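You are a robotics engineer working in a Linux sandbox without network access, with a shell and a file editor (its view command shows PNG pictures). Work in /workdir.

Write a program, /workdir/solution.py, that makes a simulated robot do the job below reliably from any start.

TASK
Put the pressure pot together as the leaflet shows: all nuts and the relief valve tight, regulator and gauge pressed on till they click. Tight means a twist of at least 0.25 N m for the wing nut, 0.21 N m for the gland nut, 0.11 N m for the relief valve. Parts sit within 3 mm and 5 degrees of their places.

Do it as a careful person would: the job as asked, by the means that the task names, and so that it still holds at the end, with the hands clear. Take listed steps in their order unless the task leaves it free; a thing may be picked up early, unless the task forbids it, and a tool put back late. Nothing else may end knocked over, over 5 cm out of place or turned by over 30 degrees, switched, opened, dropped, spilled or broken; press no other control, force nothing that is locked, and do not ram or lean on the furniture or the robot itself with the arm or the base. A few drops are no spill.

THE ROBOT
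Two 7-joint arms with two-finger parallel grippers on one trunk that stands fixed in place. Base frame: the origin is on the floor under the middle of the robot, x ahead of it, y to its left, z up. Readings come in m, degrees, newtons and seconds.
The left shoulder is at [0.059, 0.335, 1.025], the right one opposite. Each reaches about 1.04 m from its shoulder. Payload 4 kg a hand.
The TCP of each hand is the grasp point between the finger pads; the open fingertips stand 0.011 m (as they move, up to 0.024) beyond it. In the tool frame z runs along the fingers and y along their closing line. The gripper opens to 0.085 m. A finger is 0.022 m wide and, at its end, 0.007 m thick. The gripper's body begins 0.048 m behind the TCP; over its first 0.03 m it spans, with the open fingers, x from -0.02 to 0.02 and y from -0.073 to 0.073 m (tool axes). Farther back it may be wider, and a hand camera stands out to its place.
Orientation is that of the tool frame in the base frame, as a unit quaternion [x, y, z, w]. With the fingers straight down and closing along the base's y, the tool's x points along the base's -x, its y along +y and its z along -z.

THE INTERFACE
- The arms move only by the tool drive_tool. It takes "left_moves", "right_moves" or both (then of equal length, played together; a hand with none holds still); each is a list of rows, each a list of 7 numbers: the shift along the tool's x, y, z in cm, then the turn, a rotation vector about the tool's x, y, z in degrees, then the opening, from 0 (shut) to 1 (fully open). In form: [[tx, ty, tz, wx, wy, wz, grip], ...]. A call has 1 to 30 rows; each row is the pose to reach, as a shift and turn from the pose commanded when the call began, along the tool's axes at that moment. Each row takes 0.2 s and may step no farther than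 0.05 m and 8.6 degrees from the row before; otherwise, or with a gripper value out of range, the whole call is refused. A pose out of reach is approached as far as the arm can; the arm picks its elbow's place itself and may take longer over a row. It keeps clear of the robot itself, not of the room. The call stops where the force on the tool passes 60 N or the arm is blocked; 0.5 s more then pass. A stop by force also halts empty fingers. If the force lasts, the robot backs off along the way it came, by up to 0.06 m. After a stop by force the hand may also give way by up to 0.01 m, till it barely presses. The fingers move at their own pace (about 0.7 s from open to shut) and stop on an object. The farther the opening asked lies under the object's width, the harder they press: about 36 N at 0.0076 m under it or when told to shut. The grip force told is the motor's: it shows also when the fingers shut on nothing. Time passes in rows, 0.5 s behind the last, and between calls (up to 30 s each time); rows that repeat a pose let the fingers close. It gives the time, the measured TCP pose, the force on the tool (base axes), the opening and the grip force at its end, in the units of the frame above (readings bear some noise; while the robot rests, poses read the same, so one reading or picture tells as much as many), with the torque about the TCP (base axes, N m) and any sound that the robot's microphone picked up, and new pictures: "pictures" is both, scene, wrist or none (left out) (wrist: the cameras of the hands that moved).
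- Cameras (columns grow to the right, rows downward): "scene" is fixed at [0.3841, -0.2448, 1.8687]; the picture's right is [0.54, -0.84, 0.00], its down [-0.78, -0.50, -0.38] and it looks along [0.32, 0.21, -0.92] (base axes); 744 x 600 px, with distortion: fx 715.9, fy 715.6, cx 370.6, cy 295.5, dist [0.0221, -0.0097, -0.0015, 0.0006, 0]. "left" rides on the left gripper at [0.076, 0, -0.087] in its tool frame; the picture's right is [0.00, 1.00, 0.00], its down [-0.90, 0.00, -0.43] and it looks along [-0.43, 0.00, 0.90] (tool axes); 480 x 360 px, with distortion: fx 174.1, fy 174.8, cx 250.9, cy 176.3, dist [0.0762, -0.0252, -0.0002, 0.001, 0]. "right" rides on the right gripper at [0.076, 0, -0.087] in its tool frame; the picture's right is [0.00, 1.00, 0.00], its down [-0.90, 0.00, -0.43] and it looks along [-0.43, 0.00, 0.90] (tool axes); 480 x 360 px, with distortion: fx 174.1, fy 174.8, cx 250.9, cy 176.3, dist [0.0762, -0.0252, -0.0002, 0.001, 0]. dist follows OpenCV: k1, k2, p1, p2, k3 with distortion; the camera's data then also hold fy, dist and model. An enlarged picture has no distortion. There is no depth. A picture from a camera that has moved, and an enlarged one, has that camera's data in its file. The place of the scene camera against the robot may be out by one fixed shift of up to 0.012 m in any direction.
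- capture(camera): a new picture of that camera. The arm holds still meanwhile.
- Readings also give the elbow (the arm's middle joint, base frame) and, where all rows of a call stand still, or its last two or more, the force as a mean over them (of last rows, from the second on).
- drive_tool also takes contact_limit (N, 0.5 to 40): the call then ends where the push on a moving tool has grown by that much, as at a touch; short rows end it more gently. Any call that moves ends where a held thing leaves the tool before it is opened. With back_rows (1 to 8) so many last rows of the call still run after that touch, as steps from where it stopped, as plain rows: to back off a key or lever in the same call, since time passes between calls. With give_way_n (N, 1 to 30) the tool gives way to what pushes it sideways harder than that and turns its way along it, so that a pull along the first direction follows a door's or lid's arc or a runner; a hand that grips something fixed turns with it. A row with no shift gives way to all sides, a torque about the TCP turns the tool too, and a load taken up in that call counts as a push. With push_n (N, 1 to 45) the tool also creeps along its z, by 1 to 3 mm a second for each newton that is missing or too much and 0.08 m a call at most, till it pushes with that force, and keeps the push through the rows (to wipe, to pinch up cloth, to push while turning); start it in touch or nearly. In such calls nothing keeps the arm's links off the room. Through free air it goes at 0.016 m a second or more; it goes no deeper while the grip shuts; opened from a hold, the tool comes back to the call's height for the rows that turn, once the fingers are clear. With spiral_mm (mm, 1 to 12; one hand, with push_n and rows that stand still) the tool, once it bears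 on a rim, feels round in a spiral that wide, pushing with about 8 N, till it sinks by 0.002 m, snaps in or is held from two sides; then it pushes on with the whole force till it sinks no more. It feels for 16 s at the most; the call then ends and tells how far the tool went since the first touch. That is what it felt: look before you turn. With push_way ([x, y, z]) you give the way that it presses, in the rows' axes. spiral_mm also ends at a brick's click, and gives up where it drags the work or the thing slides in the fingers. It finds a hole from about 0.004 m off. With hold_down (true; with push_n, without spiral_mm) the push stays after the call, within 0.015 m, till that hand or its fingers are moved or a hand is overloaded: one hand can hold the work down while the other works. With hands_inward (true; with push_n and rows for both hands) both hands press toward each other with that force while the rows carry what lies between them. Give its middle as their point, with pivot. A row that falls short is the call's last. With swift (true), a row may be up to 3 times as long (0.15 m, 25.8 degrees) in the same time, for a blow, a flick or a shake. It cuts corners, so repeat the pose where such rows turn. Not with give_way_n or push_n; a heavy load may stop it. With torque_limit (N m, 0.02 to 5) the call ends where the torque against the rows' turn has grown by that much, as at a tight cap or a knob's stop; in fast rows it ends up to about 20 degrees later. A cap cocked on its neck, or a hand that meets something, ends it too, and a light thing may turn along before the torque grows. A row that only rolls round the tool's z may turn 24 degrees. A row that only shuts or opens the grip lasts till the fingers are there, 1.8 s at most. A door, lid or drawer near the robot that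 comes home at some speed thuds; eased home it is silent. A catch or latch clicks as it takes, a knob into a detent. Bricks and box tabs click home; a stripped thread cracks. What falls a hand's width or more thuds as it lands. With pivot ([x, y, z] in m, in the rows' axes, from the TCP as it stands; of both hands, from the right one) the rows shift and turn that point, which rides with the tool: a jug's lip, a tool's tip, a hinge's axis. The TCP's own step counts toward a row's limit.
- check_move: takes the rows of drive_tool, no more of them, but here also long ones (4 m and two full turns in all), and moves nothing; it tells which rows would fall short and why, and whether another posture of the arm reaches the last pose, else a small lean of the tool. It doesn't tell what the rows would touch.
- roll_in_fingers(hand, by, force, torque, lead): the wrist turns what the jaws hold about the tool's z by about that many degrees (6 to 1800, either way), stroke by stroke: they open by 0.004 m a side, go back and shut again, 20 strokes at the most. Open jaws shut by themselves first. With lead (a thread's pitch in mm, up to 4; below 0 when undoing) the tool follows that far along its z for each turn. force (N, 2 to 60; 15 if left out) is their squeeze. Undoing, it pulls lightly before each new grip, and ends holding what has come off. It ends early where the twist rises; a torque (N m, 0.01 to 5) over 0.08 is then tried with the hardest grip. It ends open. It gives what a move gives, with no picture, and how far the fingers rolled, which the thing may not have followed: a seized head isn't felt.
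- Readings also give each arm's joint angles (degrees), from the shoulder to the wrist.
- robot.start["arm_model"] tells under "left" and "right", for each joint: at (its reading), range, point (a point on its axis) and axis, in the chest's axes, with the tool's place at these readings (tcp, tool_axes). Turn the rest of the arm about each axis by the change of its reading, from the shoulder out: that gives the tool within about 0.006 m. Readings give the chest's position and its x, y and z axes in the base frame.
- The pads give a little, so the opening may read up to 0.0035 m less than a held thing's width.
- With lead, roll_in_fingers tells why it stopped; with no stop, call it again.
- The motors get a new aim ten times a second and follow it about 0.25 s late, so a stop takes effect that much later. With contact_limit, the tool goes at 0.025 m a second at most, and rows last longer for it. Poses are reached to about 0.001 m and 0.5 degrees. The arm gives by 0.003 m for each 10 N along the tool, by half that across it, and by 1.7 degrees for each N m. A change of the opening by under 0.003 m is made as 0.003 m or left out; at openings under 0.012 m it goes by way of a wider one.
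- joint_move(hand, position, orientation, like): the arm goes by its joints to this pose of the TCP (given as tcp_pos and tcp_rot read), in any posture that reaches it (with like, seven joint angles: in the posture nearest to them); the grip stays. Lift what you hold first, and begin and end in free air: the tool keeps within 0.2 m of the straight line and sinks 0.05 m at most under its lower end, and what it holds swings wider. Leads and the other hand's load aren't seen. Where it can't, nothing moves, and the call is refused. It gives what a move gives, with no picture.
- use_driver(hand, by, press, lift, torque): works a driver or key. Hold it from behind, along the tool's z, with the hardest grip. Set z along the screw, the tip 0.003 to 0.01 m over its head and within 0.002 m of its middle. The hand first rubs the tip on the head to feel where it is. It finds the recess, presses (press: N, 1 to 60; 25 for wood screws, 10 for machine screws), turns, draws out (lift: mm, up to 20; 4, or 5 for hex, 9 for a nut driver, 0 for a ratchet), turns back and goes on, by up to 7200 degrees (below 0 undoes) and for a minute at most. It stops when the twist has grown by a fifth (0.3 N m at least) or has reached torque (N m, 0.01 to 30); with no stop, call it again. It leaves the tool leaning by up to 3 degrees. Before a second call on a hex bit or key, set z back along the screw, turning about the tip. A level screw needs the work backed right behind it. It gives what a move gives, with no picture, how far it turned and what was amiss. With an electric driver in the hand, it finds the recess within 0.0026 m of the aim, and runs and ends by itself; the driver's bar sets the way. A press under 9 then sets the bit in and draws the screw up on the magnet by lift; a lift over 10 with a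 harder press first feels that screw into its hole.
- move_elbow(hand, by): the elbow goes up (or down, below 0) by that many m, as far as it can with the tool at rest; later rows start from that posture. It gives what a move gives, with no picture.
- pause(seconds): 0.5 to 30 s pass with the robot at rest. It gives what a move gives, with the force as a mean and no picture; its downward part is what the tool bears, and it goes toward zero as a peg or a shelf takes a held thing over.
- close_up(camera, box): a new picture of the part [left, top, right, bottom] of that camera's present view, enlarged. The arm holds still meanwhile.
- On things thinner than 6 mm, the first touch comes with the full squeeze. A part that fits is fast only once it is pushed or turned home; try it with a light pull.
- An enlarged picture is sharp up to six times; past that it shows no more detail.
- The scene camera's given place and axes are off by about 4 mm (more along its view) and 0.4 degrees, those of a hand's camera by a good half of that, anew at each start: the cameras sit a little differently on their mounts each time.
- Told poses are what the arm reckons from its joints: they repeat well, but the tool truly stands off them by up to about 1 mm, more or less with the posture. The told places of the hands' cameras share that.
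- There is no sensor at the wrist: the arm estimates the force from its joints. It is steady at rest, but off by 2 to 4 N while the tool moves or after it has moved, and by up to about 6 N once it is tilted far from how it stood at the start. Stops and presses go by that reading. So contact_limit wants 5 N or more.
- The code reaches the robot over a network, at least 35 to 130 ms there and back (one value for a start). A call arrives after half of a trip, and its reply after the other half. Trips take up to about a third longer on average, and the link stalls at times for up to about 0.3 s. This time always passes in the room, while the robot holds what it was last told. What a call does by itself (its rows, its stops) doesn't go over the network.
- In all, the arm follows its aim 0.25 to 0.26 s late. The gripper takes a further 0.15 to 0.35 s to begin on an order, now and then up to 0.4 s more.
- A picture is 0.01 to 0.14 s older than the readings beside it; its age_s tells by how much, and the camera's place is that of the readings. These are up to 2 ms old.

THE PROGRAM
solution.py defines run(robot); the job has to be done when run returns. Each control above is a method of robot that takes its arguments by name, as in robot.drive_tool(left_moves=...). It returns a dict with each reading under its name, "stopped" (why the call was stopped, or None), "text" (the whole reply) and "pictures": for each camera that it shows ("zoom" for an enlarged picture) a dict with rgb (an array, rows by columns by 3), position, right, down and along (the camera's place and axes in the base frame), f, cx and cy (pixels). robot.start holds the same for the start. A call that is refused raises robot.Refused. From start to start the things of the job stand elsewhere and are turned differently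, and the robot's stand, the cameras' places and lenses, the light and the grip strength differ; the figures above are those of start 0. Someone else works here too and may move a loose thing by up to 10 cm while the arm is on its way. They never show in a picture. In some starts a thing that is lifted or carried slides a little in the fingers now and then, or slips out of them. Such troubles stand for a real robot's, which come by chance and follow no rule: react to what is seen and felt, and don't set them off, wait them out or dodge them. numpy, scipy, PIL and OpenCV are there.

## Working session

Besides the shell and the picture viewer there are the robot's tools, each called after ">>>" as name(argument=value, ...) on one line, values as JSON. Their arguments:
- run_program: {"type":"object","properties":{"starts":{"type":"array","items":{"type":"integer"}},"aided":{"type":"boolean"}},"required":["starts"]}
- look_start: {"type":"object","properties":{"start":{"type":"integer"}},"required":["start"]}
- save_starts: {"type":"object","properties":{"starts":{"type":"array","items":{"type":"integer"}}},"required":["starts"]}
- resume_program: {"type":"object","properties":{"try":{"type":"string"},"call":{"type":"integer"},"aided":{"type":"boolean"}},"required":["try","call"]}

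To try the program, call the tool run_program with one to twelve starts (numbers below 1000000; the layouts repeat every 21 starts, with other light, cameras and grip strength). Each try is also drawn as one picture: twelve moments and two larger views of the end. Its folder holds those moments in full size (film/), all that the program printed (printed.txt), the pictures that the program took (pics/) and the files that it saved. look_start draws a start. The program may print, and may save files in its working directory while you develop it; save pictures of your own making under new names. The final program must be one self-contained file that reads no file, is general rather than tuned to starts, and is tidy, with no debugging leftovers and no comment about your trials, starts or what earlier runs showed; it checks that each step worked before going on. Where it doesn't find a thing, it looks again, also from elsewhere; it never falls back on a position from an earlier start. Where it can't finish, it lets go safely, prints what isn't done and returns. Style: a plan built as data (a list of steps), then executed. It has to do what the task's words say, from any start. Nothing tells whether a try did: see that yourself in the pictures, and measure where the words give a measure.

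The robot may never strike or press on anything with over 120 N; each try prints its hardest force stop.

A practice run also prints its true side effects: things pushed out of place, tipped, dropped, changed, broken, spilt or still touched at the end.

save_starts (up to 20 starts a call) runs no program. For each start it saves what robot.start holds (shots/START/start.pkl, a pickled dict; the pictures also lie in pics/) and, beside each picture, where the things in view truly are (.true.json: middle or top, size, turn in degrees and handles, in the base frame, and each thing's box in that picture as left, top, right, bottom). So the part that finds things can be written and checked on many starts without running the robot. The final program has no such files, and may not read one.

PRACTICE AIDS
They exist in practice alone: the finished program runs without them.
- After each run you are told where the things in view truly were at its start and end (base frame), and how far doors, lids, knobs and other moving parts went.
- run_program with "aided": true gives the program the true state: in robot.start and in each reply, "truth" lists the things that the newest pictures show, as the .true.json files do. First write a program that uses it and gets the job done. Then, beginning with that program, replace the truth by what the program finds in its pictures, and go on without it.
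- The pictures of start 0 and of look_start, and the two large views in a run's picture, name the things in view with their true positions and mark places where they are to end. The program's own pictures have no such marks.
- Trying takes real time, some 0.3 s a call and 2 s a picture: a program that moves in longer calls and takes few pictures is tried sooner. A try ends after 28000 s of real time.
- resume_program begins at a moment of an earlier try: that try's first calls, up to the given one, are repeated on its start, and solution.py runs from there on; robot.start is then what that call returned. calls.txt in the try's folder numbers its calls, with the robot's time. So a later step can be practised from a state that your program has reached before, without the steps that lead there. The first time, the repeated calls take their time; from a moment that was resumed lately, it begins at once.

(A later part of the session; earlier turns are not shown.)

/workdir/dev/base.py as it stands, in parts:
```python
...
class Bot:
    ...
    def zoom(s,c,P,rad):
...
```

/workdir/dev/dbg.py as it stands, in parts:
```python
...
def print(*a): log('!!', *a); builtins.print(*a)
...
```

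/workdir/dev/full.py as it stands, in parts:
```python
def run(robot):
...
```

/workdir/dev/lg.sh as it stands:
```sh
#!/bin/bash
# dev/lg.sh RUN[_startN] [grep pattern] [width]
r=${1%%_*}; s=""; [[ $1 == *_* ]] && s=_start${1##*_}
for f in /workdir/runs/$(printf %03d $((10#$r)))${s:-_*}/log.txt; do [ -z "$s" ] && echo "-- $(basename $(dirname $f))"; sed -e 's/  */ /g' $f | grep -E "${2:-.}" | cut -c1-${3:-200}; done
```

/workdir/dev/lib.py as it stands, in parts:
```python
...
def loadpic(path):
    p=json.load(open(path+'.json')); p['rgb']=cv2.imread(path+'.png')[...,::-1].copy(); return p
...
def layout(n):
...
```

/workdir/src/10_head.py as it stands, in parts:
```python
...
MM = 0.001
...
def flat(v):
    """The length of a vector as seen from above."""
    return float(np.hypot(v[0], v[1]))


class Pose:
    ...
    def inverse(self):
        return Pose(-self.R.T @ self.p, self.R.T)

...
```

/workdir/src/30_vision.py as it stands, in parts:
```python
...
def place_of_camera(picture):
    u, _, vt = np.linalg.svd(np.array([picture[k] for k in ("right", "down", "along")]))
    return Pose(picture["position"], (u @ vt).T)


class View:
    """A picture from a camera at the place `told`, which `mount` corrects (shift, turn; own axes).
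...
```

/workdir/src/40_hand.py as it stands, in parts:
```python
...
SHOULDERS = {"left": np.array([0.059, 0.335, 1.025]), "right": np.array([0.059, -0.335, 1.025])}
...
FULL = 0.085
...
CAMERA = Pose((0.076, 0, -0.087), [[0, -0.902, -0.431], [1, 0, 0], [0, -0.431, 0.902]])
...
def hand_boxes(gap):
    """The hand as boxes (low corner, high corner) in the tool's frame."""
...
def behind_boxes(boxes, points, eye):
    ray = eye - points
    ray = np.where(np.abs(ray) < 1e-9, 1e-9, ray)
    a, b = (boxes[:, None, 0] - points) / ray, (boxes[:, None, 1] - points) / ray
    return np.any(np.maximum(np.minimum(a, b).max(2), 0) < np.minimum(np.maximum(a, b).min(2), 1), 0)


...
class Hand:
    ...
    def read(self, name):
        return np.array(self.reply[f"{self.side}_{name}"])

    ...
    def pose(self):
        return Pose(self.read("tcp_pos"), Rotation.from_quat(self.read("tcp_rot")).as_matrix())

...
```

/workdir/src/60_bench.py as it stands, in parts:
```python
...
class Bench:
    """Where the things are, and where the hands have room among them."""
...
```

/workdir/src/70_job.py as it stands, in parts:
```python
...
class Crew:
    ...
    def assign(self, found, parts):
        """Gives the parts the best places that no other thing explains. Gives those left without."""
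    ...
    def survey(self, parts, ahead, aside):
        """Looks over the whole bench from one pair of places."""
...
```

```bash
cd /workdir; for s in 100 101 104 106; do echo == $s; dev/lg.sh 27_$s "^(!!|>| fit| assign pot| scan)" 130 | grep -B5 -m2 "pot isn't" ; done
```

```text
== 100
 fit4 sight pot (566.6 -0.4 740.0) yaw -6.7 tilt 0.0 q0.66 d-0.6+0.5+0.0 TRUE+3.4+3.4+0.0 y+1 t0
 fit5 calibrate pot (569.8 1.7 740.0) yaw -6.4 tilt 0.0 q0.92 d+3.1+2.1+0.0 TRUE+0.2+1.3+0.0 y+0 t0
> calibrate left
 scan 0.48
 fit6 sight pot (573.0 0.7 740.0) yaw -5.6 tilt 0.0 q0.39 d-1.5-0.9+0.0 TRUE-3.0+2.3+0.0 y-0 t0
!! trouble: the pot isn't where it was
--
 scan 0.96
 fit7 sight pot (569.6 1.5 740.0) yaw -6.4 tilt 0.0 q0.95 d+0.0+0.1+0.0 TRUE+0.4+1.5+0.0 y+0 t0
> calibrate left
 scan 0.47
 fit8 sight pot (572.8 0.4 740.0) yaw -5.5 tilt 0.0 q0.38 d-1.6-1.1+0.0 TRUE-2.8+2.6+0.0 y-1 t0
!! trouble: the pot isn't where it was
== 101
 fit4 sight pot (569.9 -0.4 740.0) yaw -3.0 tilt 0.0 q0.94 d+0.1-0.4+0.0 TRUE-1.9-1.6+0.0 y+0 t0
 fit5 calibrate pot (567.9 -3.3 740.0) yaw -3.1 tilt 0.0 q0.92 d-2.0-2.9+0.0 TRUE+0.1+1.3+0.0 y+0 t0
> calibrate left
 scan 0.47
 fit6 sight pot (563.6 -0.8 740.0) yaw -4.3 tilt 0.0 q0.39 d+0.4-2.2+0.0 TRUE+4.4-1.2+0.0 y+1 t0
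!! trouble: the pot isn't where it was
--
 scan 0.97
 fit7 sight pot (568.3 -3.0 740.0) yaw -3.1 tilt 0.0 q0.95 d+0.0+0.6+0.0 TRUE-0.3+1.0+0.0 y+0 t0
> calibrate left
 scan 0.48
 fit8 sight pot (563.7 -0.6 740.0) yaw -4.3 tilt 0.0 q0.41 d+0.1-2.3+0.0 TRUE+4.3-1.4+0.0 y+1 t0
!! trouble: the pot isn't where it was
== 104
 fit31 settle gasket (571.8 -25.2 847.5) yaw -22.1 tilt 0.0 q0.46 d-0.0-0.2-0.0 TRUE+1.2+0.2-5.5 y+0 t4
 fit32 check_load gasket (572.0 -24.6 847.0) yaw -22.0 tilt 4.4 q0.60 d-0.1+0.3-0.5 TRUE+0.0+0.6-5.0 y+0 t4
> line_up left gasket
 fit33 check_load gasket (555.9 -2.4 869.6) yaw -22.1 tilt 0.3 q0.67 d+0.0+0.2+0.0 TRUE+0.1+0.4-0.6 y+0 t1
 fit34 sight_seat pot (575.8 -17.7 740.0) yaw 8.2 tilt 0.0 q0.15 d+0.2-0.0+0.0 TRUE+5.2+13.7-0.0 y-0 t0
!! trouble: the pot isn't where it was
--
 fit38 settle gasket (570.7 -23.9 849.7) yaw -22.1 tilt 0.0 q0.46 d-0.0+0.1+0.0 TRUE+0.3-1.1-7.7 y+0 t4
 fit39 check_load gasket (570.3 -22.4 846.5) yaw -22.0 tilt 3.3 q0.68 d-0.1+1.6-3.2 TRUE-0.3-1.6-5.5 y+0 t4
> line_up right gasket
 fit40 check_load gasket (560.5 -37.8 868.5) yaw -81.8 tilt 0.2 q0.61 d-0.0-0.2+0.0 TRUE-0.5-0.2-0.5 y+0 t1
 fit41 sight_seat pot (576.1 -17.2 740.0) yaw 8.0 tilt 0.0 q0.10 d+0.5+0.5-0.0 TRUE+4.9+13.2+0.0 y+0 t0
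!! trouble: the pot isn't where it was
== 106
> draw_pot
 scan 0.91
 fit1 sight pot (670.9 -10.7 740.0) yaw 14.8 tilt 0.0 q0.59 d-0.5+1.0+0.0 TRUE+1.1+0.7+0.0 y+0 t0
 scan 0.73
 fit2 sight pot (674.0 -11.5 740.0) yaw 14.7 tilt 0.0 q0.37 d+1.5+0.9+0.0 TRUE-2.0+1.5+0.0 y+0 t0
!! trouble: the pot isn't where it was
--
> draw_pot
 scan 0.92
 fit3 sight pot (671.0 -11.0 740.0) yaw 14.6 tilt 0.0 q0.59 d-0.6+0.3+0.0 TRUE+1.0+1.0+0.0 y+0 t0
 scan 0.64
 fit4 sight pot (673.4 -10.1 740.0) yaw 14.5 tilt 0.0 q0.40 d+0.8+0.9+0.0 TRUE-1.4+0.1+0.0 y+0 t0
!! trouble: the pot isn't where it was
```

```bash
cd /workdir; python3 - <<'E'
import cv2,numpy as np
ims=[]
for s in range(100,112):
    import glob
    f=sorted(glob.glob('runs/027_start%d/fit002_0.jpg'%s)) or sorted(glob.glob('runs/027_start%d/pics/*zoom*.png'%s))[:1]
    ims.append(cv2.resize(cv2.imread(f[0]),(400,300)))
cv2.imwrite('/tmp/a.png',np.vstack([np.hstack(ims[i:i+4]) for i in (0,4,8)]))
E
```

```text
(no output)
```

View /tmp/a.png

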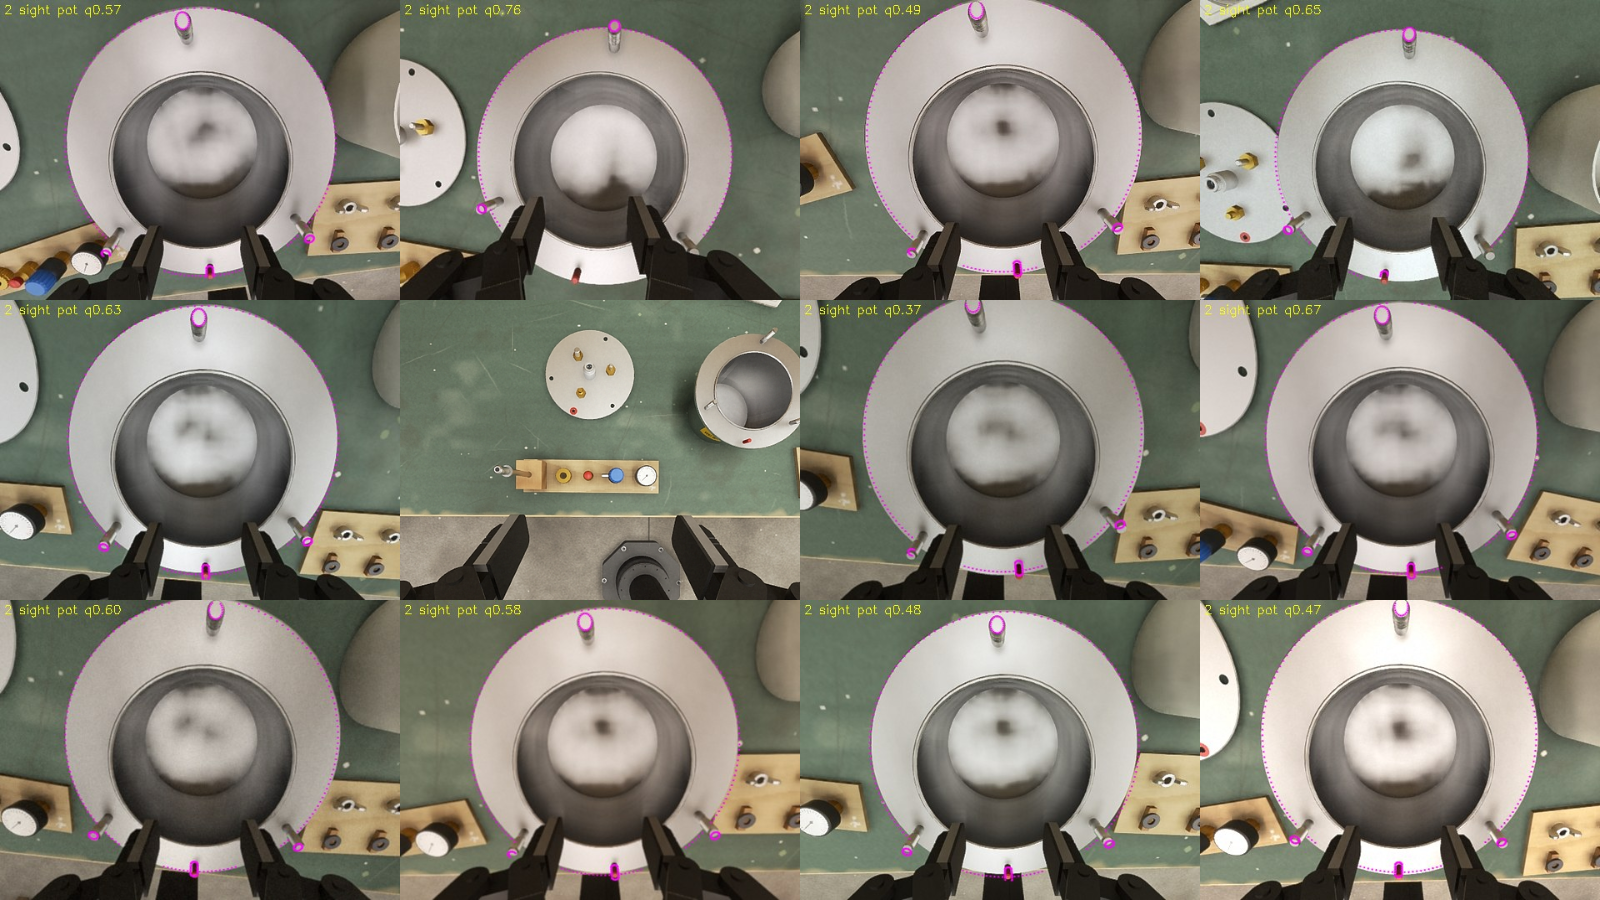

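```bash
cd /workdir; for s in 100 103 107; do echo == $s; dev/lg.sh 27_$s . 260 | grep -B4 -m1 "stopped on its way" ; done; echo; dev/lg.sh 27_100 . 150 | grep -n "^!!"
```

```text
== 100
 fit18 check_load liner (742.4 -218.1 740.6) yaw -0.0 tilt 0.1 q0.87 d-0.7+1.3+0.0 TRUE+0.6+1.1-0.6 y+0 t0
 #138 t256 r n2 (700.7 -177.2 864.1) yaw-135.0 ln0.5 F -2 1 -2 Mz -0.12 gap4.8/35 q46,19 
> line_up right liner
 #139 t259 r n7 (701.4 -177.1 989.8) yaw-135.0 ln0.3 F 1 3 -2 Mz -0.09 gap0.0/30 q27,24 stopped in row 7 (right hand): the held thing left the tool; the commanded pose is now the measured one
!! trouble: the hand was stopped on its way
== 103
 fit24 check_load gasket (807.3 -388.7 752.3) yaw -0.0 tilt 0.0 q0.81 d+0.3-0.6-0.0 TRUE+0.7+0.7-0.3 y+0 t0
 #109 t184 r n2 (745.9 -423.7 793.1) yaw119.9 ln0.2 F -1 2 -2 Mz 0.01 gap7.6/32 q38,-56 
> line_up right gasket
 #110 t185 r n6 (746.0 -424.1 846.1) yaw119.9 ln0.1 F -1 0 -1 Mz 0.01 gap0.0/26 q34,-56 stopped in row 3 (right hand): the held thing left the tool; the commanded pose is now the measured one
!! trouble: the hand was stopped on its way
== 107
 fit20 check_load gasket (810.8 -390.3 752.1) yaw -0.0 tilt 0.1 q0.84 d+0.1-1.3+0.0 TRUE+0.2-0.7-0.1 y-0 t0
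 #97 t164 r n2 (741.8 -407.0 793.0) yaw104.8 ln0.4 F -0 -0 -0 Mz 0.11 gap0.0/26 q41,-63 
> line_up right gasket
 #98 t165 r n6 (741.7 -407.0 792.9) yaw104.8 ln0.3 F -0 -0 0 Mz 0.07 gap0.0/26 q41,-63 stopped in row 1 (right hand): the held thing left the tool; the commanded pose is now the measured one
!! trouble: the hand was stopped on its way

54:!! trouble: the pot isn't where it was
69:!! trouble: the pot isn't where it was
88:!! trouble: the pot isn't where it was
132:!! trouble: the hand was stopped on its way
191:!! trouble: the liner doesn't go on
230:!! trouble: the liner doesn't go on
270:!! trouble: the liner doesn't go on
309:!! trouble: the liner doesn't go on
348:!! trouble: the liner doesn't go on
```

```bash
cd /workdir; dev/lg.sh 27_104 . 150 | sed -n '/pick gasket/,$p' | head -42; echo ==111; dev/lg.sh 27_111 . 150 | sed -n '/line_up . *[a-z]* gasket/,$p' | head -18
```

```text
> pick gasket gasket 
 #88 t158 r n14 (746.8 -394.7 911.7) yaw-105.1 ln0.2 F -0 0 -0 Mz -0.07 gap24.8/0 q25,74 
 #90 t160 r n2 (748.7 -393.7 833.0) yaw-105.2 ln0.1 F 1 0 0 Mz 0.11 gap24.8/0 q34,72 
 scan 0.99
 fit16 sight gasket (816.6 -413.3 753.0) yaw -0.0 tilt 0.0 q0.92 d-0.1+0.3+0.2 TRUE+0.4-0.7-1.0 y+0 t0
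 #93 t162 r n1 (748.2 -395.0 797.9) yaw-104.7 ln0.0 F -0 -0 -0 Mz -0.01 gap24.8/0 q37,71 
 scan 0.99
 fit17 sight gasket (817.0 -413.4 752.7) yaw -0.0 tilt 0.0 q0.84 d+0.4-0.1-0.3 TRUE-0.0-0.6-0.7 y+0 t0
 fit18 settle gasket (816.8 -413.3 752.9) yaw -0.0 tilt 0.0 q0.86 d-0.3+0.1+0.2 TRUE+0.2-0.7-0.9 y+0 t0
 fit19 settle gasket (817.2 -413.4 752.3) yaw -0.0 tilt 0.0 q0.80 d+0.4-0.1+0.3 TRUE-0.2-0.6-0.3 y+0 t0
 #96 t165 r n1 con=7 (748.6 -395.3 777.6) yaw-104.7 ln0.2 F -0 -0 -0 Mz -0.01 gap24.8/0 q38,71 
 #97 t166 r n1 (748.6 -395.3 777.5) yaw-104.7 ln0.5 F -1 -0 -1 Mz -0.01 gap8.8/33 q37,71 
 tries 0.81 0.81 0.81
 fit20 check_load gasket (817.2 -412.6 752.3) yaw -0.0 tilt 0.1 q0.81 d+0.1+0.8+0.0 TRUE-0.2-0.4-0.3 y+0 t0
 #100 t169 r n2 (748.7 -395.2 792.7) yaw-104.5 ln0.4 F -0 -1 -0 Mz -0.16 gap8.8/34 q37,72 
> line_up right gasket
 #101 t170 r n6 (748.7 -395.1 910.6) yaw-104.5 ln0.4 F 0 0 -1 Mz -0.37 gap8.8/32 q23,75 
 #102 t175 r n18 (503.1 3.7 912.2) yaw-126.4 ln0.6 F 1 -0 -1 Mz -0.08 gap8.8/33 q74,4 
 #103 t176 r n1 (502.8 3.8 895.0) yaw-126.4 ln0.6 F -0 0 -1 Mz -0.11 gap8.8/33 q76,4 
 tries 0.23 0.41 0.21 0.33 0.16 0.21 0.43 0.20 0.29 0.16 0.22 0.65 0.22 0.39 0.18 0.20
 fit21 check_load gasket (560.7 -39.0 859.3) yaw -21.7 tilt 2.6 q0.65 d+0.5-1.1-10.3 TRUE-0.7-0.0-5.3 y+0 t5
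 fit22 sight_seat pot (575.6 -16.9 740.0) yaw 7.9 tilt 0.0 q0.97 d+0.0+0.7-0.0 TRUE+0.4-1.1+0.0 y+0 t0
 #107 t178 r n2 (515.9 22.7 888.4) yaw-127.3 ln2.0 F -2 -4 0 Mz -0.50 gap8.8/33 q72,1 
 #109 t180 r n1 (517.5 23.5 879.5) yaw-126.9 ln2.8 F -1 -6 1 Mz -0.14 gap8.8/34 q73,1 
 #111 t182 r n1 con=7 (517.2 25.1 875.4) yaw-126.6 ln2.1 F -1 -7 2 Mz -0.23 gap9.2/32 q73,1 
 #112 t184 r n1 (517.1 25.0 875.3) yaw-126.8 ln2.2 F -0 -1 0 Mz 0.07 gap17.5/0 q73,1 
> inspect right gasket gasket
 #113 t185 r n2 (516.0 29.0 933.8) yaw-125.7 ln2.3 F 1 -1 -1 Mz -0.12 gap17.5/0 q68,4 
 tries 0.13 0.13 0.12 0.13
 fit23 inspect gasket (575.6 -17.7 839.9) yaw -22.1 tilt 0.1 q0.13 d+0.0-0.0-0.1 TRUE-3.6-5.3+2.1 y+0 t4
!! trouble: the gasket isn't where it was
> recover 
> search 
 #116 t189 r n12 (469.3 -17.5 1008.4) yaw179.9 ln25.5 F 1 0 -1 Mz -0.25 gap85.2/0 q97,-64 
 assign gasket | next []
 #119 t194 r n13 (359.2 -430.7 1029.1) yaw-180.0 ln0.5 F 0 0 -0 Mz 0.00 gap85.2/0 q107,20 
 #120 t196 l n8 (519.3 240.9 1059.0) yaw179.9 ln25.4 F 2 2 2 Mz -0.30 gap85.2/0 q103,-24 
 #123 t200 r n8 (518.9 -239.7 1058.1) yaw179.8 ln25.2 F -0 -1 0 Mz -0.07 gap85.2/0 q104,-20 
 assign gasket | next []
 #126 t205 l n6 (629.7 359.8 1058.3) yaw179.9 ln25.4 F 1 2 1 Mz -0.18 gap85.2/0 q86,-4 
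 #129 t208 r n6 (629.0 -360.5 1058.1) yaw179.8 ln25.2 F 0 0 0 Mz -0.17 gap85.2/0 q87,8 
 assign gasket | next []
==111
> line_up right gasket
 #98 t172 r n6 (733.0 -451.4 910.6) yaw150.1 ln0.1 F -0 0 0 Mz 0.01 gap10.5/32 q30,-18 
 #99 t176 r n16 (587.0 -80.3 910.7) yaw-152.5 ln0.3 F 1 -3 2 Mz -0.12 gap10.5/33 q67,-2 
 #100 t177 r n1 (587.1 -80.4 893.5) yaw-152.6 ln0.3 F -1 1 2 Mz -0.13 gap10.5/33 q69,-2 
 tries 0.57
 fit21 check_load gasket (554.4 -17.5 868.5) yaw 57.3 tilt 0.1 q0.57 d-0.3+0.1-0.0 TRUE-0.4-0.5-0.5 y-0 t0
 fit22 sight_seat pot (576.6 -5.3 739.9) yaw -2.6 tilt 0.0 q0.93 d+0.5+0.9-0.1 TRUE-0.6-0.7+0.1 y+1 t0
 #104 t179 r n2 (609.4 -68.1 880.9) yaw-152.6 ln0.2 F 0 -1 0 Mz 0.03 gap10.5/33 q63,-2 
 #105 t180 r n1 (609.9 -68.0 871.1) yaw-152.6 ln0.3 F -0 1 1 Mz -0.07 gap10.5/33 q63,-2 
 #106 t181 r n1 con=7 (609.5 -68.0 867.3) yaw-152.6 ln0.3 F -1 -0 -0 Mz 0.10 gap10.5/33 q64,-2 
 #107 t182 r n1 (609.5 -68.0 867.3) yaw-152.6 ln0.2 F -1 -0 -0 Mz 0.10 gap17.1/0 q64,-2 
> inspect right gasket gasket
 #108 t183 r n2 (609.7 -68.2 933.5) yaw-152.6 ln0.3 F -0 -0 1 Mz -0.02 gap17.1/0 q58,-1 
 tries 0.67 0.69 0.69 0.69
 fit23 inspect gasket (576.4 -5.6 842.2) yaw 57.4 tilt 0.3 q0.69 d-0.2-0.3+2.2 TRUE-0.4-0.4-2.2 y-0 t0
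!! trouble: the gasket doesn't lie flat
> recover 
> pick gasket gasket 
```

```bash
cd /workdir; dev/lg.sh 27_100 . 150 | sed -n 116,195p; for s in 102 103 104 107 108 109 110 111; do dev/lg.sh 27_$s . 150 | grep -A1 -m1 "check_load liner" | tail -1; done
```

```text
 #127 t244 l n13 (359.5 429.9 1028.6) yaw-179.9 ln0.2 F 1 -1 1 Mz -0.03 gap85.2/0 q109,-44 
 #128 t248 r n14 (696.2 -177.3 882.9) yaw-135.0 ln0.3 F 2 1 -1 Mz 0.07 gap27.6/0 q46,18 
 scan 0.92
 fit14 sight liner (743.3 -219.8 740.0) yaw -0.0 tilt 0.0 q0.78 d+0.2+0.7+0.0 TRUE-0.3+1.8+0.0 y+0 t0
 #131 t250 r n1 (701.2 -176.9 869.4) yaw-135.1 ln0.4 F -0 1 -0 Mz -0.01 gap27.6/0 q46,18 
 scan 0.87
 fit15 sight liner (743.1 -219.6 740.0) yaw -0.0 tilt 0.0 q0.78 d-0.2+0.2+0.0 TRUE-0.1+1.6+0.0 y+0 t0
 fit16 settle liner (743.0 -219.4 740.8) yaw -0.0 tilt 0.0 q0.91 d-0.1+0.2+0.8 TRUE+0.0+1.4-0.8 y+0 t0
 fit17 settle liner (743.0 -219.5 740.5) yaw -0.0 tilt 0.0 q0.89 d+0.0-0.1+0.5 TRUE+0.0+1.5-0.5 y+0 t0
 #134 t253 r n1 con=7 (701.4 -177.6 849.6) yaw-135.0 ln0.3 F 1 -0 -0 Mz 0.02 gap27.6/0 q47,18 
 #135 t254 r n1 (701.1 -177.2 849.4) yaw-135.1 ln0.2 F 2 1 1 Mz 0.02 gap5.2/35 q47,18 
 tries 0.87 0.87 0.87
 fit18 check_load liner (742.4 -218.1 740.6) yaw -0.0 tilt 0.1 q0.87 d-0.7+1.3+0.0 TRUE+0.6+1.1-0.6 y+0 t0
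 #138 t256 r n2 (700.7 -177.2 864.1) yaw-135.0 ln0.5 F -2 1 -2 Mz -0.12 gap4.8/35 q46,19 
> line_up right liner
 #139 t259 r n7 (701.4 -177.1 989.8) yaw-135.0 ln0.3 F 1 3 -2 Mz -0.09 gap0.0/30 q27,24 stopped in row 7 (right hand): the held thing left the tool; t
!! trouble: the hand was stopped on its way
> recover 
> search 
 #140 t262 r n11 (610.9 -217.9 1009.3) yaw-179.9 ln25.5 F 0 1 0 Mz -0.10 gap85.2/0 q94,-33 
 assign liner 0.49 TRUE-2.6-2.8-3.0 y+0 t5 | next []
> pick liner liner 
 #143 t267 r n6 (669.8 -190.1 882.9) yaw-180.0 ln0.1 F 0 2 0 Mz -0.01 gap26.8/0 q57,-24 
 scan 0.49
 fit19 sight liner (669.4 -129.6 740.0) yaw -0.0 tilt 0.0 q0.45 d+0.9+0.6+0.0 TRUE-2.4-3.4-3.0 y+0 t5
 #146 t269 r n1 (669.3 -189.4 869.3) yaw-180.0 ln0.2 F 1 1 1 Mz -0.09 gap26.8/0 q58,-25 
 scan 0.44
 fit20 sight liner (669.3 -129.5 740.0) yaw -0.0 tilt 0.0 q0.42 d+0.9+0.1+0.0 TRUE-2.3-3.5-3.0 y+0 t5
 fit21 settle liner (669.0 -128.6 737.2) yaw -0.0 tilt 0.0 q0.52 d-0.3+0.8-2.8 TRUE-2.0-4.4-0.2 y+0 t5
 fit22 settle liner (669.3 -129.5 739.9) yaw -0.0 tilt 0.0 q0.42 d+0.2-0.8-0.1 TRUE-2.3-3.5-2.9 y+0 t5
 #149 t272 r n1 con=7 (669.1 -189.5 847.9) yaw-180.0 ln0.1 F 0 -0 -0 Mz 0.06 gap26.4/0 q59,-25 
 #150 t274 r n1 (668.9 -189.6 848.1) yaw-180.0 ln0.1 F -0 1 0 Mz 0.07 gap4.8/34 q59,-25 
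 tries 0.58 0.58 0.58
 fit23 check_load liner (668.7 -129.1 740.1) yaw -0.0 tilt 0.0 q0.58 d-0.7+0.4-0.0 TRUE-2.7-2.9-0.1 y+0 t5
 #153 t276 r n2 (669.2 -189.6 863.4) yaw-180.0 ln0.0 F -0 2 -3 Mz 0.01 gap4.8/35 q58,-24 
> line_up right liner
 #154 t278 r n7 (669.8 -189.3 989.4) yaw-180.0 ln0.1 F 2 2 -1 Mz 0.14 gap4.8/36 q43,-21 
 #155 t280 r n8 (573.9 -62.9 989.3) yaw-156.6 ln0.2 F 2 -1 -1 Mz -0.03 gap4.8/35 q58,-17 
 #156 t281 r n1 (574.2 -63.6 975.4) yaw-156.6 ln0.2 F -0 1 0 Mz 0.09 gap4.8/36 q60,-17 
 tries 0.53
 fit24 check_load liner (549.9 -8.6 867.4) yaw 23.4 tilt 0.1 q0.53 d+0.0-0.1+0.0 TRUE-0.9-3.4-0.4 y+0 t5
 fit25 sight_seat pot (569.8 1.5 740.0) yaw -6.3 tilt 0.0 q0.97 d-2.1-0.3-0.0 TRUE+0.2+1.5+0.0 y+0 t0
 #160 t284 r n2 (594.1 -53.1 962.2) yaw-156.6 ln0.2 F 1 0 1 Mz -0.03 gap4.8/35 q55,-16 
 #161 t285 r n1 (594.4 -53.4 952.7) yaw-156.6 ln0.2 F 0 1 0 Mz -0.03 gap4.8/35 q56,-16 
 #162 t286 r n5 con=7 (594.5 -53.1 940.7) yaw-156.6 ln0.1 F 1 2 -1 Mz 0.01 gap4.8/35 q58,-16 STOP-force row 2 
 #163 t287 r n1 (594.6 -53.6 948.8) yaw-156.6 ln0.2 F 1 2 -2 Mz -0.06 gap4.8/35 q57,-16 
 tries 0.48 0.50 0.28 0.78 0.16 0.21 0.50 0.35 0.78 0.21 0.20 0.49 0.35 0.23 0.20 0.19
 fit26 check_load liner (558.9 -3.0 842.7) yaw 23.4 tilt 7.7 q0.78 d-11.5-4.4+2.7 TRUE+9.1+1.0-3.7 y+0 t6
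 #166 t290 r n1 (593.4 -56.7 959.8) yaw-156.1 ln7.6 F 0 -1 -1 Mz -0.13 gap4.8/35 q68,-19 
 #167 t291 r n1 (593.7 -56.0 949.8) yaw-156.2 ln7.5 F 1 2 1 Mz 0.09 gap4.8/35 q69,-20 
 #168 t293 r n5 con=7 (593.2 -56.2 938.1) yaw-156.1 ln7.7 F 0 2 1 Mz 0.08 gap4.8/36 q70,-20 STOP-force row 2 
 #169 t294 r n1 (593.6 -56.4 946.5) yaw-156.1 ln7.7 F 1 2 1 Mz -0.08 gap4.8/35 q70,-20 
 tries 0.77
 fit27 check_load liner (569.2 2.4 841.3) yaw 24.0 tilt 0.4 q0.77 d+0.0+0.1+0.0 TRUE+3.8-3.4+1.7 y+0 t2
 #172 t296 r n1 (594.5 -57.0 959.1) yaw-156.5 ln7.4 F 1 2 -1 Mz -0.03 gap4.8/35 q68,-20 
 #173 t296 r n1 (594.7 -56.6 948.7) yaw-156.5 ln7.4 F 0 0 -1 Mz 0.00 gap4.8/35 q69,-20 
 #174 t298 r n5 con=7 (594.4 -56.5 941.8) yaw-156.5 ln7.4 F 1 1 2 Mz 0.01 gap4.8/35 q70,-20 STOP-force row 2 
 #175 t299 r n1 (594.7 -56.6 949.2) yaw-156.5 ln7.4 F 1 2 -2 Mz -0.14 gap4.8/36 q69,-20 
 tries 0.78
 fit28 check_load liner (570.9 1.2 844.3) yaw 23.6 tilt 0.2 q0.78 d+0.1-0.0+0.0 TRUE+4.1-3.2+1.7 y+0 t2
 #178 t301 r n1 (593.2 -57.4 958.8) yaw-156.1 ln7.6 F -0 1 -2 Mz -0.15 gap4.8/35 q68,-19 
 #179 t302 r n1 (593.0 -57.0 949.6) yaw-156.1 ln7.7 F -0 1 -2 Mz 0.03 gap4.8/35 q69,-19 
 #180 t306 r n5 con=7 (592.7 -54.8 868.1) yaw-156.1 ln7.7 F -2 4 0 Mz 0.09 gap4.8/35 q76,-22 STOP-force row 5 
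 #181 t307 r n1 (592.8 -54.9 874.5) yaw-156.1 ln7.7 F -1 4 -4 Mz -0.04 gap4.8/36 q76,-21 
 tries 0.75 0.80 0.55 0.26 0.35 0.23 0.79 0.54 0.25 0.35 0.21 0.79 0.53 0.25 0.32 0.21
 fit29 check_load liner (569.2 4.1 771.3) yaw 24.0 tilt 1.1 q0.80 d+1.1+0.1+1.1 TRUE+2.8-3.1+1.7 y+0 t2
 #184 t311 r n7 (593.4 -56.1 959.9) yaw-156.3 ln6.9 F -0 2 -1 Mz -0.09 gap4.8/35 q67,-19 
 #186 t313 r n1 (593.0 -54.7 948.1) yaw-156.3 ln7.2 F -0 2 -0 Mz 0.04 gap4.8/35 q69,-19 
 #187 t314 r n5 con=7 (593.2 -54.6 938.5) yaw-156.3 ln7.3 F -0 -1 1 Mz 0.06 gap4.8/35 q70,-19 STOP-force row 2 
 #188 t315 r n1 (593.1 -54.7 946.4) yaw-156.3 ln7.3 F 2 1 -1 Mz -0.21 gap4.8/35 q69,-19 
 tries 0.81
 fit30 check_load liner (570.6 2.2 841.4) yaw 23.9 tilt 0.4 q0.81 d+0.3-0.5-0.0 TRUE+1.4-2.2+0.6 y+0 t2
 #191 t317 r n1 (593.4 -56.7 957.9) yaw-156.4 ln6.9 F 0 2 -1 Mz 0.12 gap4.8/35 q67,-18 
 #192 t318 r n1 (593.4 -56.4 947.7) yaw-156.4 ln6.9 F -0 0 0 Mz 0.09 gap4.8/35 q68,-18 
 #193 t323 r n5 con=7 (592.3 -54.8 868.1) yaw-156.5 ln7.1 F 0 6 2 Mz 0.09 gap4.8/35 q76,-21 STOP-force row 5 
!! trouble: the liner doesn't go on
> recover 
> put_back right
 #194 t324 r n5 (592.9 -56.1 985.2) yaw-156.5 ln6.9 F 2 -0 -2 Mz 0.07 gap4.8/35 q64,-17 
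 #195 t326 r n6 (669.0 -192.1 985.6) yaw180.0 ln6.7 F 1 2 -0 Mz -0.02 gap4.8/35 q57,-24 
 #73 t134 r n2 (697.0 -197.5 863.4) yaw-105.1 ln0.3 F -2 -1 -2 Mz -0.12 gap5.1/33 q49,57 
 #74 t138 r n2 (711.6 -250.4 863.7) yaw120.1 ln0.1 F 1 0 -2 Mz -0.20 gap4.9/29 q48,-71 
 #74 t137 r n2 (797.0 -158.4 866.3) yaw-165.1 ln20.2 F 1 -1 -1 Mz -0.32 gap4.8/30 q51,-4 
 #72 t133 r n2 (724.1 -238.9 864.0) yaw119.7 ln0.1 F 0 1 -2 Mz -0.16 gap2.9/27 q42,-64 
 #73 t140 r n2 (738.2 -141.8 865.0) yaw-135.2 ln9.8 F 1 -1 1 Mz -0.17 gap5.3/38 q47,27 
 #86 t151 r n2 (722.5 -222.3 864.1) yaw-90.0 ln0.3 F -1 1 -1 Mz -0.14 gap5.2/42 q40,67 
 #73 t136 r n2 (710.1 -226.0 863.8) yaw120.3 ln0.1 F -2 -2 -3 Mz -0.21 gap3.2/26 q47,-69 
 #72 t139 r n2 (712.1 -250.9 864.0) yaw135.1 ln0.0 F 1 -0 -3 Mz -0.19 gap2.7/28 q48,-49 
```

```bash
cd /workdir; dev/lg.sh 27_110 . 150 | sed -n '/pick washer/,$p' | head -50; echo ==109; dev/lg.sh 27_109 . 170 | grep -B8 -m1 "slipped"; dev/lg.sh 27_105 assign 150
```

```text
> pick washer washer 
 #174 t280 r n1 (577.6 -9.3 925.2) yaw117.1 ln0.4 F -1 -0 -1 Mz -0.08 gap31.5/0 q58,-95 
 #175 t283 r n12 (581.9 -199.6 925.6) yaw-164.7 ln0.2 F -0 0 0 Mz -0.17 gap31.5/0 q77,-9 
 #176 t284 r n1 (581.6 -199.2 898.9) yaw-164.9 ln0.2 F -0 -1 0 Mz -0.23 gap32.0/0 q79,-10 
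 scan 0.93
 fit40 sight washer (579.1 -198.0 756.3) yaw 0.0 tilt 0.0 q0.91 d-0.3+0.1-1.0 TRUE+0.9+0.0-0.3 y-0 t0
 #179 t287 r n5 (579.9 -197.5 801.9) yaw-164.9 ln0.0 F -0 -1 1 Mz -0.01 gap31.5/0 q85,-12 
 scan 0.90
 fit41 sight washer (579.4 -197.7 756.1) yaw 0.0 tilt 0.0 q0.94 d+0.0-0.1-0.2 TRUE+0.6-0.3-0.1 y-0 t0
 fit42 settle washer (578.7 -198.0 755.0) yaw 0.0 tilt 0.0 q0.88 d-0.7-0.3-1.1 TRUE+1.3+0.0+1.0 y-0 t0
 fit43 settle washer (579.3 -197.7 756.0) yaw 0.0 tilt 0.0 q0.94 d+0.6+0.3+0.0 TRUE+0.7-0.3-0.0 y-0 t0
 #182 t290 r n1 con=7 (579.5 -197.5 781.5) yaw-164.9 ln0.2 F 0 -1 1 Mz -0.15 gap31.5/0 q86,-12 
 #183 t292 r n1 (580.8 -199.4 787.4) yaw-165.1 ln0.4 F -3 -4 10 Mz -0.39 gap6.0/28 q86,-12 
 #184 t294 r n1 (582.2 -200.7 790.8) yaw-165.2 ln0.8 F -0 -1 -1 Mz -0.16 gap32.0/0 q86,-12 
!! trouble: the fingers didn't close on the washer
> recover 
> pick washer washer 
 #185 t297 r n5 (580.1 -197.5 898.0) yaw-164.8 ln0.1 F -1 -1 0 Mz -0.27 gap32.0/0 q80,-9 
 #186 t299 r n8 (579.6 -197.5 898.2) yaw150.2 ln0.3 F -1 -1 -0 Mz 0.08 gap32.0/0 q80,-47 
 scan 0.83
 fit44 sight washer (580.0 -212.3 749.0) yaw 0.0 tilt 0.0 q0.95 d-2.0+0.7-7.0 TRUE+1.0-0.7-1.0 y+0 t0
 #189 t302 r n1 (579.9 -212.3 898.4) yaw150.3 ln0.3 F -1 -0 -0 Mz -0.08 gap32.0/0 q81,-46 
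 #190 t303 r n2 (580.2 -211.9 833.1) yaw150.2 ln0.3 F -0 -1 0 Mz -0.08 gap32.0/0 q85,-47 
 scan 0.91
 fit45 sight washer (580.0 -212.0 748.1) yaw 0.0 tilt 0.0 q0.95 d-0.4+0.3-0.8 TRUE+1.0-1.0-0.1 y+0 t0
 #193 t306 r n2 (579.6 -212.3 793.0) yaw150.3 ln0.2 F -1 -1 1 Mz -0.09 gap32.0/0 q87,-48 
 scan 0.93
 fit46 sight washer (580.1 -212.2 748.3) yaw 0.0 tilt 0.0 q0.93 d+0.0+0.1+0.2 TRUE+0.9-0.8-0.3 y+0 t0
 fit47 settle washer (580.0 -212.1 748.0) yaw 0.0 tilt 0.0 q0.92 d-0.1+0.2-0.3 TRUE+1.0-0.9-0.0 y+0 t0
 fit48 settle washer (579.9 -212.2 748.0) yaw 0.0 tilt 0.0 q0.93 d-0.0-0.1+0.0 TRUE+1.1-0.8-0.0 y+0 t0
 #196 t309 r n1 con=7 (580.2 -212.0 779.4) yaw149.8 ln0.2 F -0 -2 1 Mz 0.04 gap32.0/0 q87,-48 STOP-force row 1 
!! trouble: the fingers met something beside the washer
> recover 
> pick washer washer 
 #197 t311 r n2 (580.0 -212.7 832.8) yaw149.7 ln0.2 F -0 -1 -1 Mz -0.10 gap32.0/0 q85,-47 
 #198 t315 r n14 (579.9 -212.7 832.6) yaw-119.9 ln0.1 F -2 -1 0 Mz -0.23 gap32.0/0 q84,27 
 scan 0.86
 fit49 sight washer (580.3 -212.4 747.8) yaw 0.0 tilt 0.0 q0.90 d-0.0+0.1-0.2 TRUE+0.7-0.6+0.2 y+0 t0
 #201 t317 r n2 (580.1 -212.1 793.2) yaw-120.0 ln0.0 F -1 -2 0 Mz -0.04 gap32.0/0 q86,26 
 scan 0.79
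 fit50 sight washer (580.4 -212.4 748.2) yaw 0.0 tilt 0.0 q0.87 d+0.2+0.2+0.4 TRUE+0.6-0.6-0.2 y+0 t0
 fit51 settle washer (580.4 -212.3 748.3) yaw 0.0 tilt 0.0 q0.87 d-0.0+0.1+0.0 TRUE+0.6-0.7-0.3 y+0 t0
 fit52 settle washer (580.4 -212.5 748.0) yaw 0.0 tilt 0.0 q0.88 d-0.0-0.2+0.0 TRUE+0.6-0.5-0.0 y+0 t0
 #204 t320 r n1 con=7 (580.4 -212.7 779.4) yaw-120.0 ln0.0 F -1 -1 2 Mz -0.10 gap32.0/0 q86,26 STOP-force row 1 
!! trouble: the fingers met something beside the washer
> recover 
> pick washer washer 
 #205 t322 r n2 (580.2 -212.6 833.3) yaw-120.0 ln0.1 F 1 -2 -2 Mz -0.17 gap32.0/0 q85,28 
 #206 t327 r n19 (580.6 -212.4 832.5) yaw105.2 ln0.3 F -1 -1 1 Mz -0.06 gap32.0/0 q85,-83 
 scan 0.94
==109
 #108 t180 r n1 (731.1 -441.4 777.9) yaw120.1 ln0.2 F 2 0 1 Mz 0.15 gap10.0/45 q43,-55 
 tries 0.83 0.83 0.84
 fit20 check_load gasket (792.7 -405.3 752.2) yaw -0.0 tilt 0.2 q0.84 d+0.1+0.5+0.0 TRUE+0.3+0.3-0.2 y-0 t0
 #111 t183 r n2 (731.5 -441.2 792.9) yaw120.1 ln0.4 F 1 3 -0 Mz 0.13 gap0.0/36 q42,-55 stopped in row 2 (right hand): the held thing left the tool; the commanded pose is 
> line_up right gasket
 #112 t185 r n6 (731.0 -440.6 910.9) yaw120.1 ln0.4 F -1 0 1 Mz 0.10 gap0.0/36 q31,-53 
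 #113 t188 r n15 (579.2 -88.7 910.8) yaw-159.5 ln0.3 F -0 2 1 Mz 0.06 gap0.0/36 q69,-19 
 #114 t189 r n1 (578.8 -89.5 894.2) yaw-159.6 ln0.2 F -0 0 -1 Mz 0.18 gap0.0/36 q71,-20 
!! trouble: the gasket slipped out of the fingers
 assign pot 0.53 TRUE-1.4+1.0+0.0 y+0 t0 | next []
 assign liner | next []
 assign gasket 0.85 TRUE+1.7-3.5-0.6 y+0 t0 | next []
 assign lid 0.74 TRUE-8.3+0.1+0.0 y+0 t0 | next ['0.07 (802 -223)']
 assign washer 0.83 TRUE-1.5-2.6+1.5 y+0 t0 0.76 TRUE-1.3-1.7-0.1 y+0 t0 0.76 TRUE-1.6-3.1+1.9 y+0 t0 | next ['0.66 (573 267)']
 assign wing nut 0.89 TRUE-0.8-2.6+0.5 y+7 t0 0.88 TRUE-1.6-1.8+0.3 y+7 t0 0.84 TRUE-0.8-2.4+0.8 y+7 t0 | next ['0.78 (586 461)']
 assign tube 0.74 TRUE-4.6-4.7-0.4 y+0 t0 | next ['0.33 (593 -266)']
 assign gland nut 0.80 TRUE-3.9-1.6-3.9 y+0 t0 | next []
 assign valve 0.52 TRUE-4.0-1.4-0.5 y+0 t0 | next ['0.21 (741 280)']
 assign gauge 0.75 TRUE-2.9-0.2-8.4 y+0 t0 | next []
 assign regulator 0.89 TRUE-3.5+0.6-3.8 y-0 t0 | next ['0.14 (575 154)']
 assign liner | next ['0.28 (707 65)']
 assign liner | next ['0.29 (675 19)']
```

```bash
cd /workdir; ls runs/027_start105/pics | head -40; python3 - <<'E'
import cv2,numpy as np,glob
f=sorted(glob.glob('runs/027_start105/pics/*zoom*.png'))
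print(len(f))
ims=[cv2.resize(cv2.imread(x),(480,360)) for x in (f[5],f[-1],f[-3])]
cv2.imwrite('/tmp/a.png',np.hstack(ims))
E
```

```text
000_left.json
000_left.png
000_right.json
000_right.png
000_scene.json
000_scene.png
005_zoom.json
005_zoom.png
006_zoom.json
006_zoom.png
007_zoom.json
007_zoom.png
009_zoom.json
009_zoom.png
010_zoom.json
010_zoom.png
016_zoom.json
016_zoom.png
017_zoom.json
017_zoom.png
019_zoom.json
019_zoom.png
020_zoom.json
020_zoom.png
021_zoom.json
021_zoom.png
026_zoom.json
026_zoom.png
029_zoom.json
029_zoom.png
033_zoom.json
033_zoom.png
037_zoom.json
037_zoom.png
14
```

View /tmp/a.png

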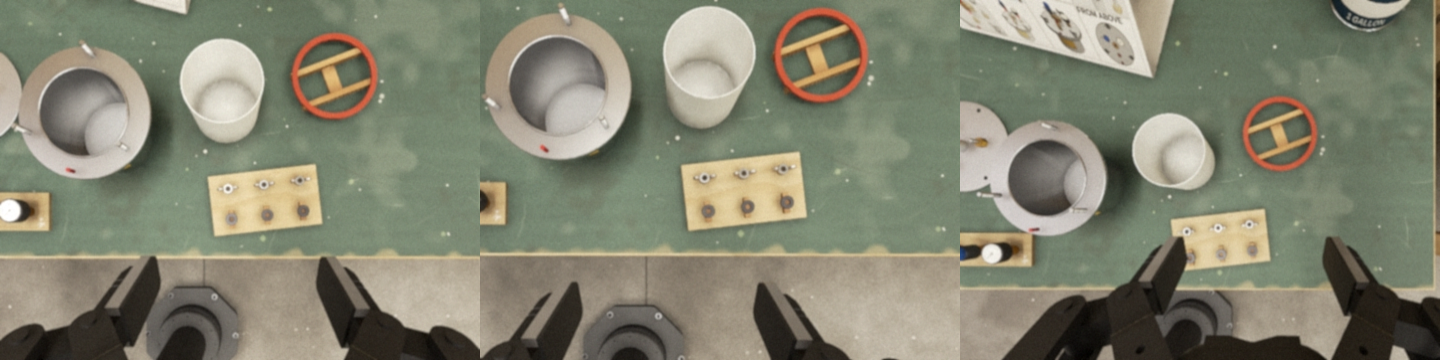

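```bash
cd /workdir; cat > dev/surv.py <<'E'
"""offline: re-run the first survey of runs on their stored pictures"""
exec(open('/workdir/dev/lib.py').read())
import os,re
from multiprocessing import Pool
def one(run):
    n=int(run.split('start')[-1]); L=layout(n)
    pics=[f[:-4] for f in sorted(glob.glob(run+'/pics/*zoom.png'))][:10]
    class C(Crew):
        def __init__(s):
            s.bench=Bench(); s.pot=s.bench.pot; s.doubts=[]; s.k=0
        def look(s,hand,points,*sub):
            p=loadpic(pics[s.k]); s.k+=1; cam=place_of_camera(p); back=(cam@CAMERA.inverse()).inverse()
            boxes=hand_boxes(FULL)[:10]+np.array([-1,1])[:,None]*1.2*MM
            return View(p,cam,np.zeros(6),lambda a,e: behind_boxes(boxes,back(a),back(e)))
        def raise_camera(s,*a): pass
    class Hd:
        load=None
        def __init__(s,side): s.side=side
    c=C(); c.hands={k:Hd(k) for k in SHOULDERS}; parts=[c.pot]+c.bench.parts; t=time.time()
    found=c.survey(parts,0.55,0.24); missing=c.assign(found,parts); out=[]
    for kind in dict.fromkeys(p.kind for p in parts):
        T=L[kind]; f=[x for x in found if x[1]==kind]
        true=min(max([x[0] for x in f if flat(x[2].p-q.p)<0.016]+[0]) for q in T)
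        false=max([x[0] for x in f if all(flat(x[2].p-q.p)>0.016 for q in T)]+[0])
        ok=all(p.pose is not None and min(flat(p.pose.p-q.p) for q in T)<0.016 for p in parts if p.kind==kind)
        out.append('%s %2.0f/%2.0f%s'%(kind[:4],true*100,false*100,' ' if ok else '!'))
    return '%6d %s %.0fs'%(n,' '.join(out),time.time()-t)
if __name__=='__main__':
    runs=[r for a in sys.argv[1:] for r in sorted(glob.glob('/workdir/runs/%03d_*'%int(a)))]
    with Pool(2) as p: print('\n'.join(p.map(one,runs)))
E
python3 dev/surv.py 27
```

```text
   100 pot 54/ 0  line  0/ 0! gask 92/ 0  lid 76/ 0  wash 75/62  wing 92/81  tube 73/40  glan 88/ 0  valv 51/24  gaug 69/ 0  regu 82/15  29s
   101 pot 81/ 0  line 60/ 0  gask 91/ 0  lid 79/19  wash 76/50  wing 94/74  tube 63/36  glan 85/ 0  valv 55/25  gaug 85/ 0  regu 88/16  30s
   102 pot 83/ 0  line 56/ 0  gask 91/ 0  lid 75/ 8  wash 75/56  wing 93/74  tube 60/35  glan 78/ 0  valv 60/20  gaug 75/ 0  regu 76/13  32s
   103 pot 71/ 0  line  0/ 0! gask 91/ 0  lid 88/13  wash 75/68  wing 93/75  tube 73/34  glan 80/ 0  valv 72/19  gaug 78/15  regu 74/13  32s
   104 pot 78/ 0  line 33/ 0  gask 92/ 0  lid 85/ 7  wash 77/66  wing 92/76  tube 67/41  glan 79/ 0  valv 53/21  gaug 69/ 0  regu 75/13  29s
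   105 pot 53/ 0  line  0/ 0! gask 85/ 0  lid 74/ 7  wash 76/66  wing 83/79  tube 71/34  glan 80/ 0  valv 54/21  gaug 71/ 0  regu 90/14  26s
   106 pot 74/ 0  line 52/ 0  gask 90/ 0  lid 87/ 7  wash 78/56  wing 92/74  tube 73/37  glan 81/ 0  valv 77/20  gaug 87/21  regu 89/20  29s
   107 pot 68/ 0  line  0/ 0! gask 90/ 0  lid 83/ 8  wash 79/56  wing 89/73  tube 63/36  glan 86/16  valv 49/37  gaug 87/23  regu 92/28  28s
   108 pot 68/ 0  line 37/ 0  gask 88/ 0  lid 87/ 0  wash 78/69  wing 94/75  tube 72/33  glan 84/ 0  valv 72/21  gaug 89/17  regu 75/14  27s
   109 pot 77/ 0  line  0/ 0! gask 87/ 0  lid 86/ 7  wash 75/68  wing 88/86  tube 72/29  glan 83/ 0  valv 70/27  gaug 77/27  regu 76/13  26s
   110 pot 78/ 0  line 33/ 0  gask 91/ 0  lid 79/ 9  wash 76/54  wing 89/74  tube 61/34  glan 80/ 0  valv 70/30  gaug 57/ 0  regu 83/16  26s
   111 pot 64/ 0  line 49/ 0  gask 89/ 0  lid 81/11  wash 75/65  wing 92/82  tube 71/43  glan 82/ 0  valv 66/22  gaug 77/ 0  regu 77/31  28s
```

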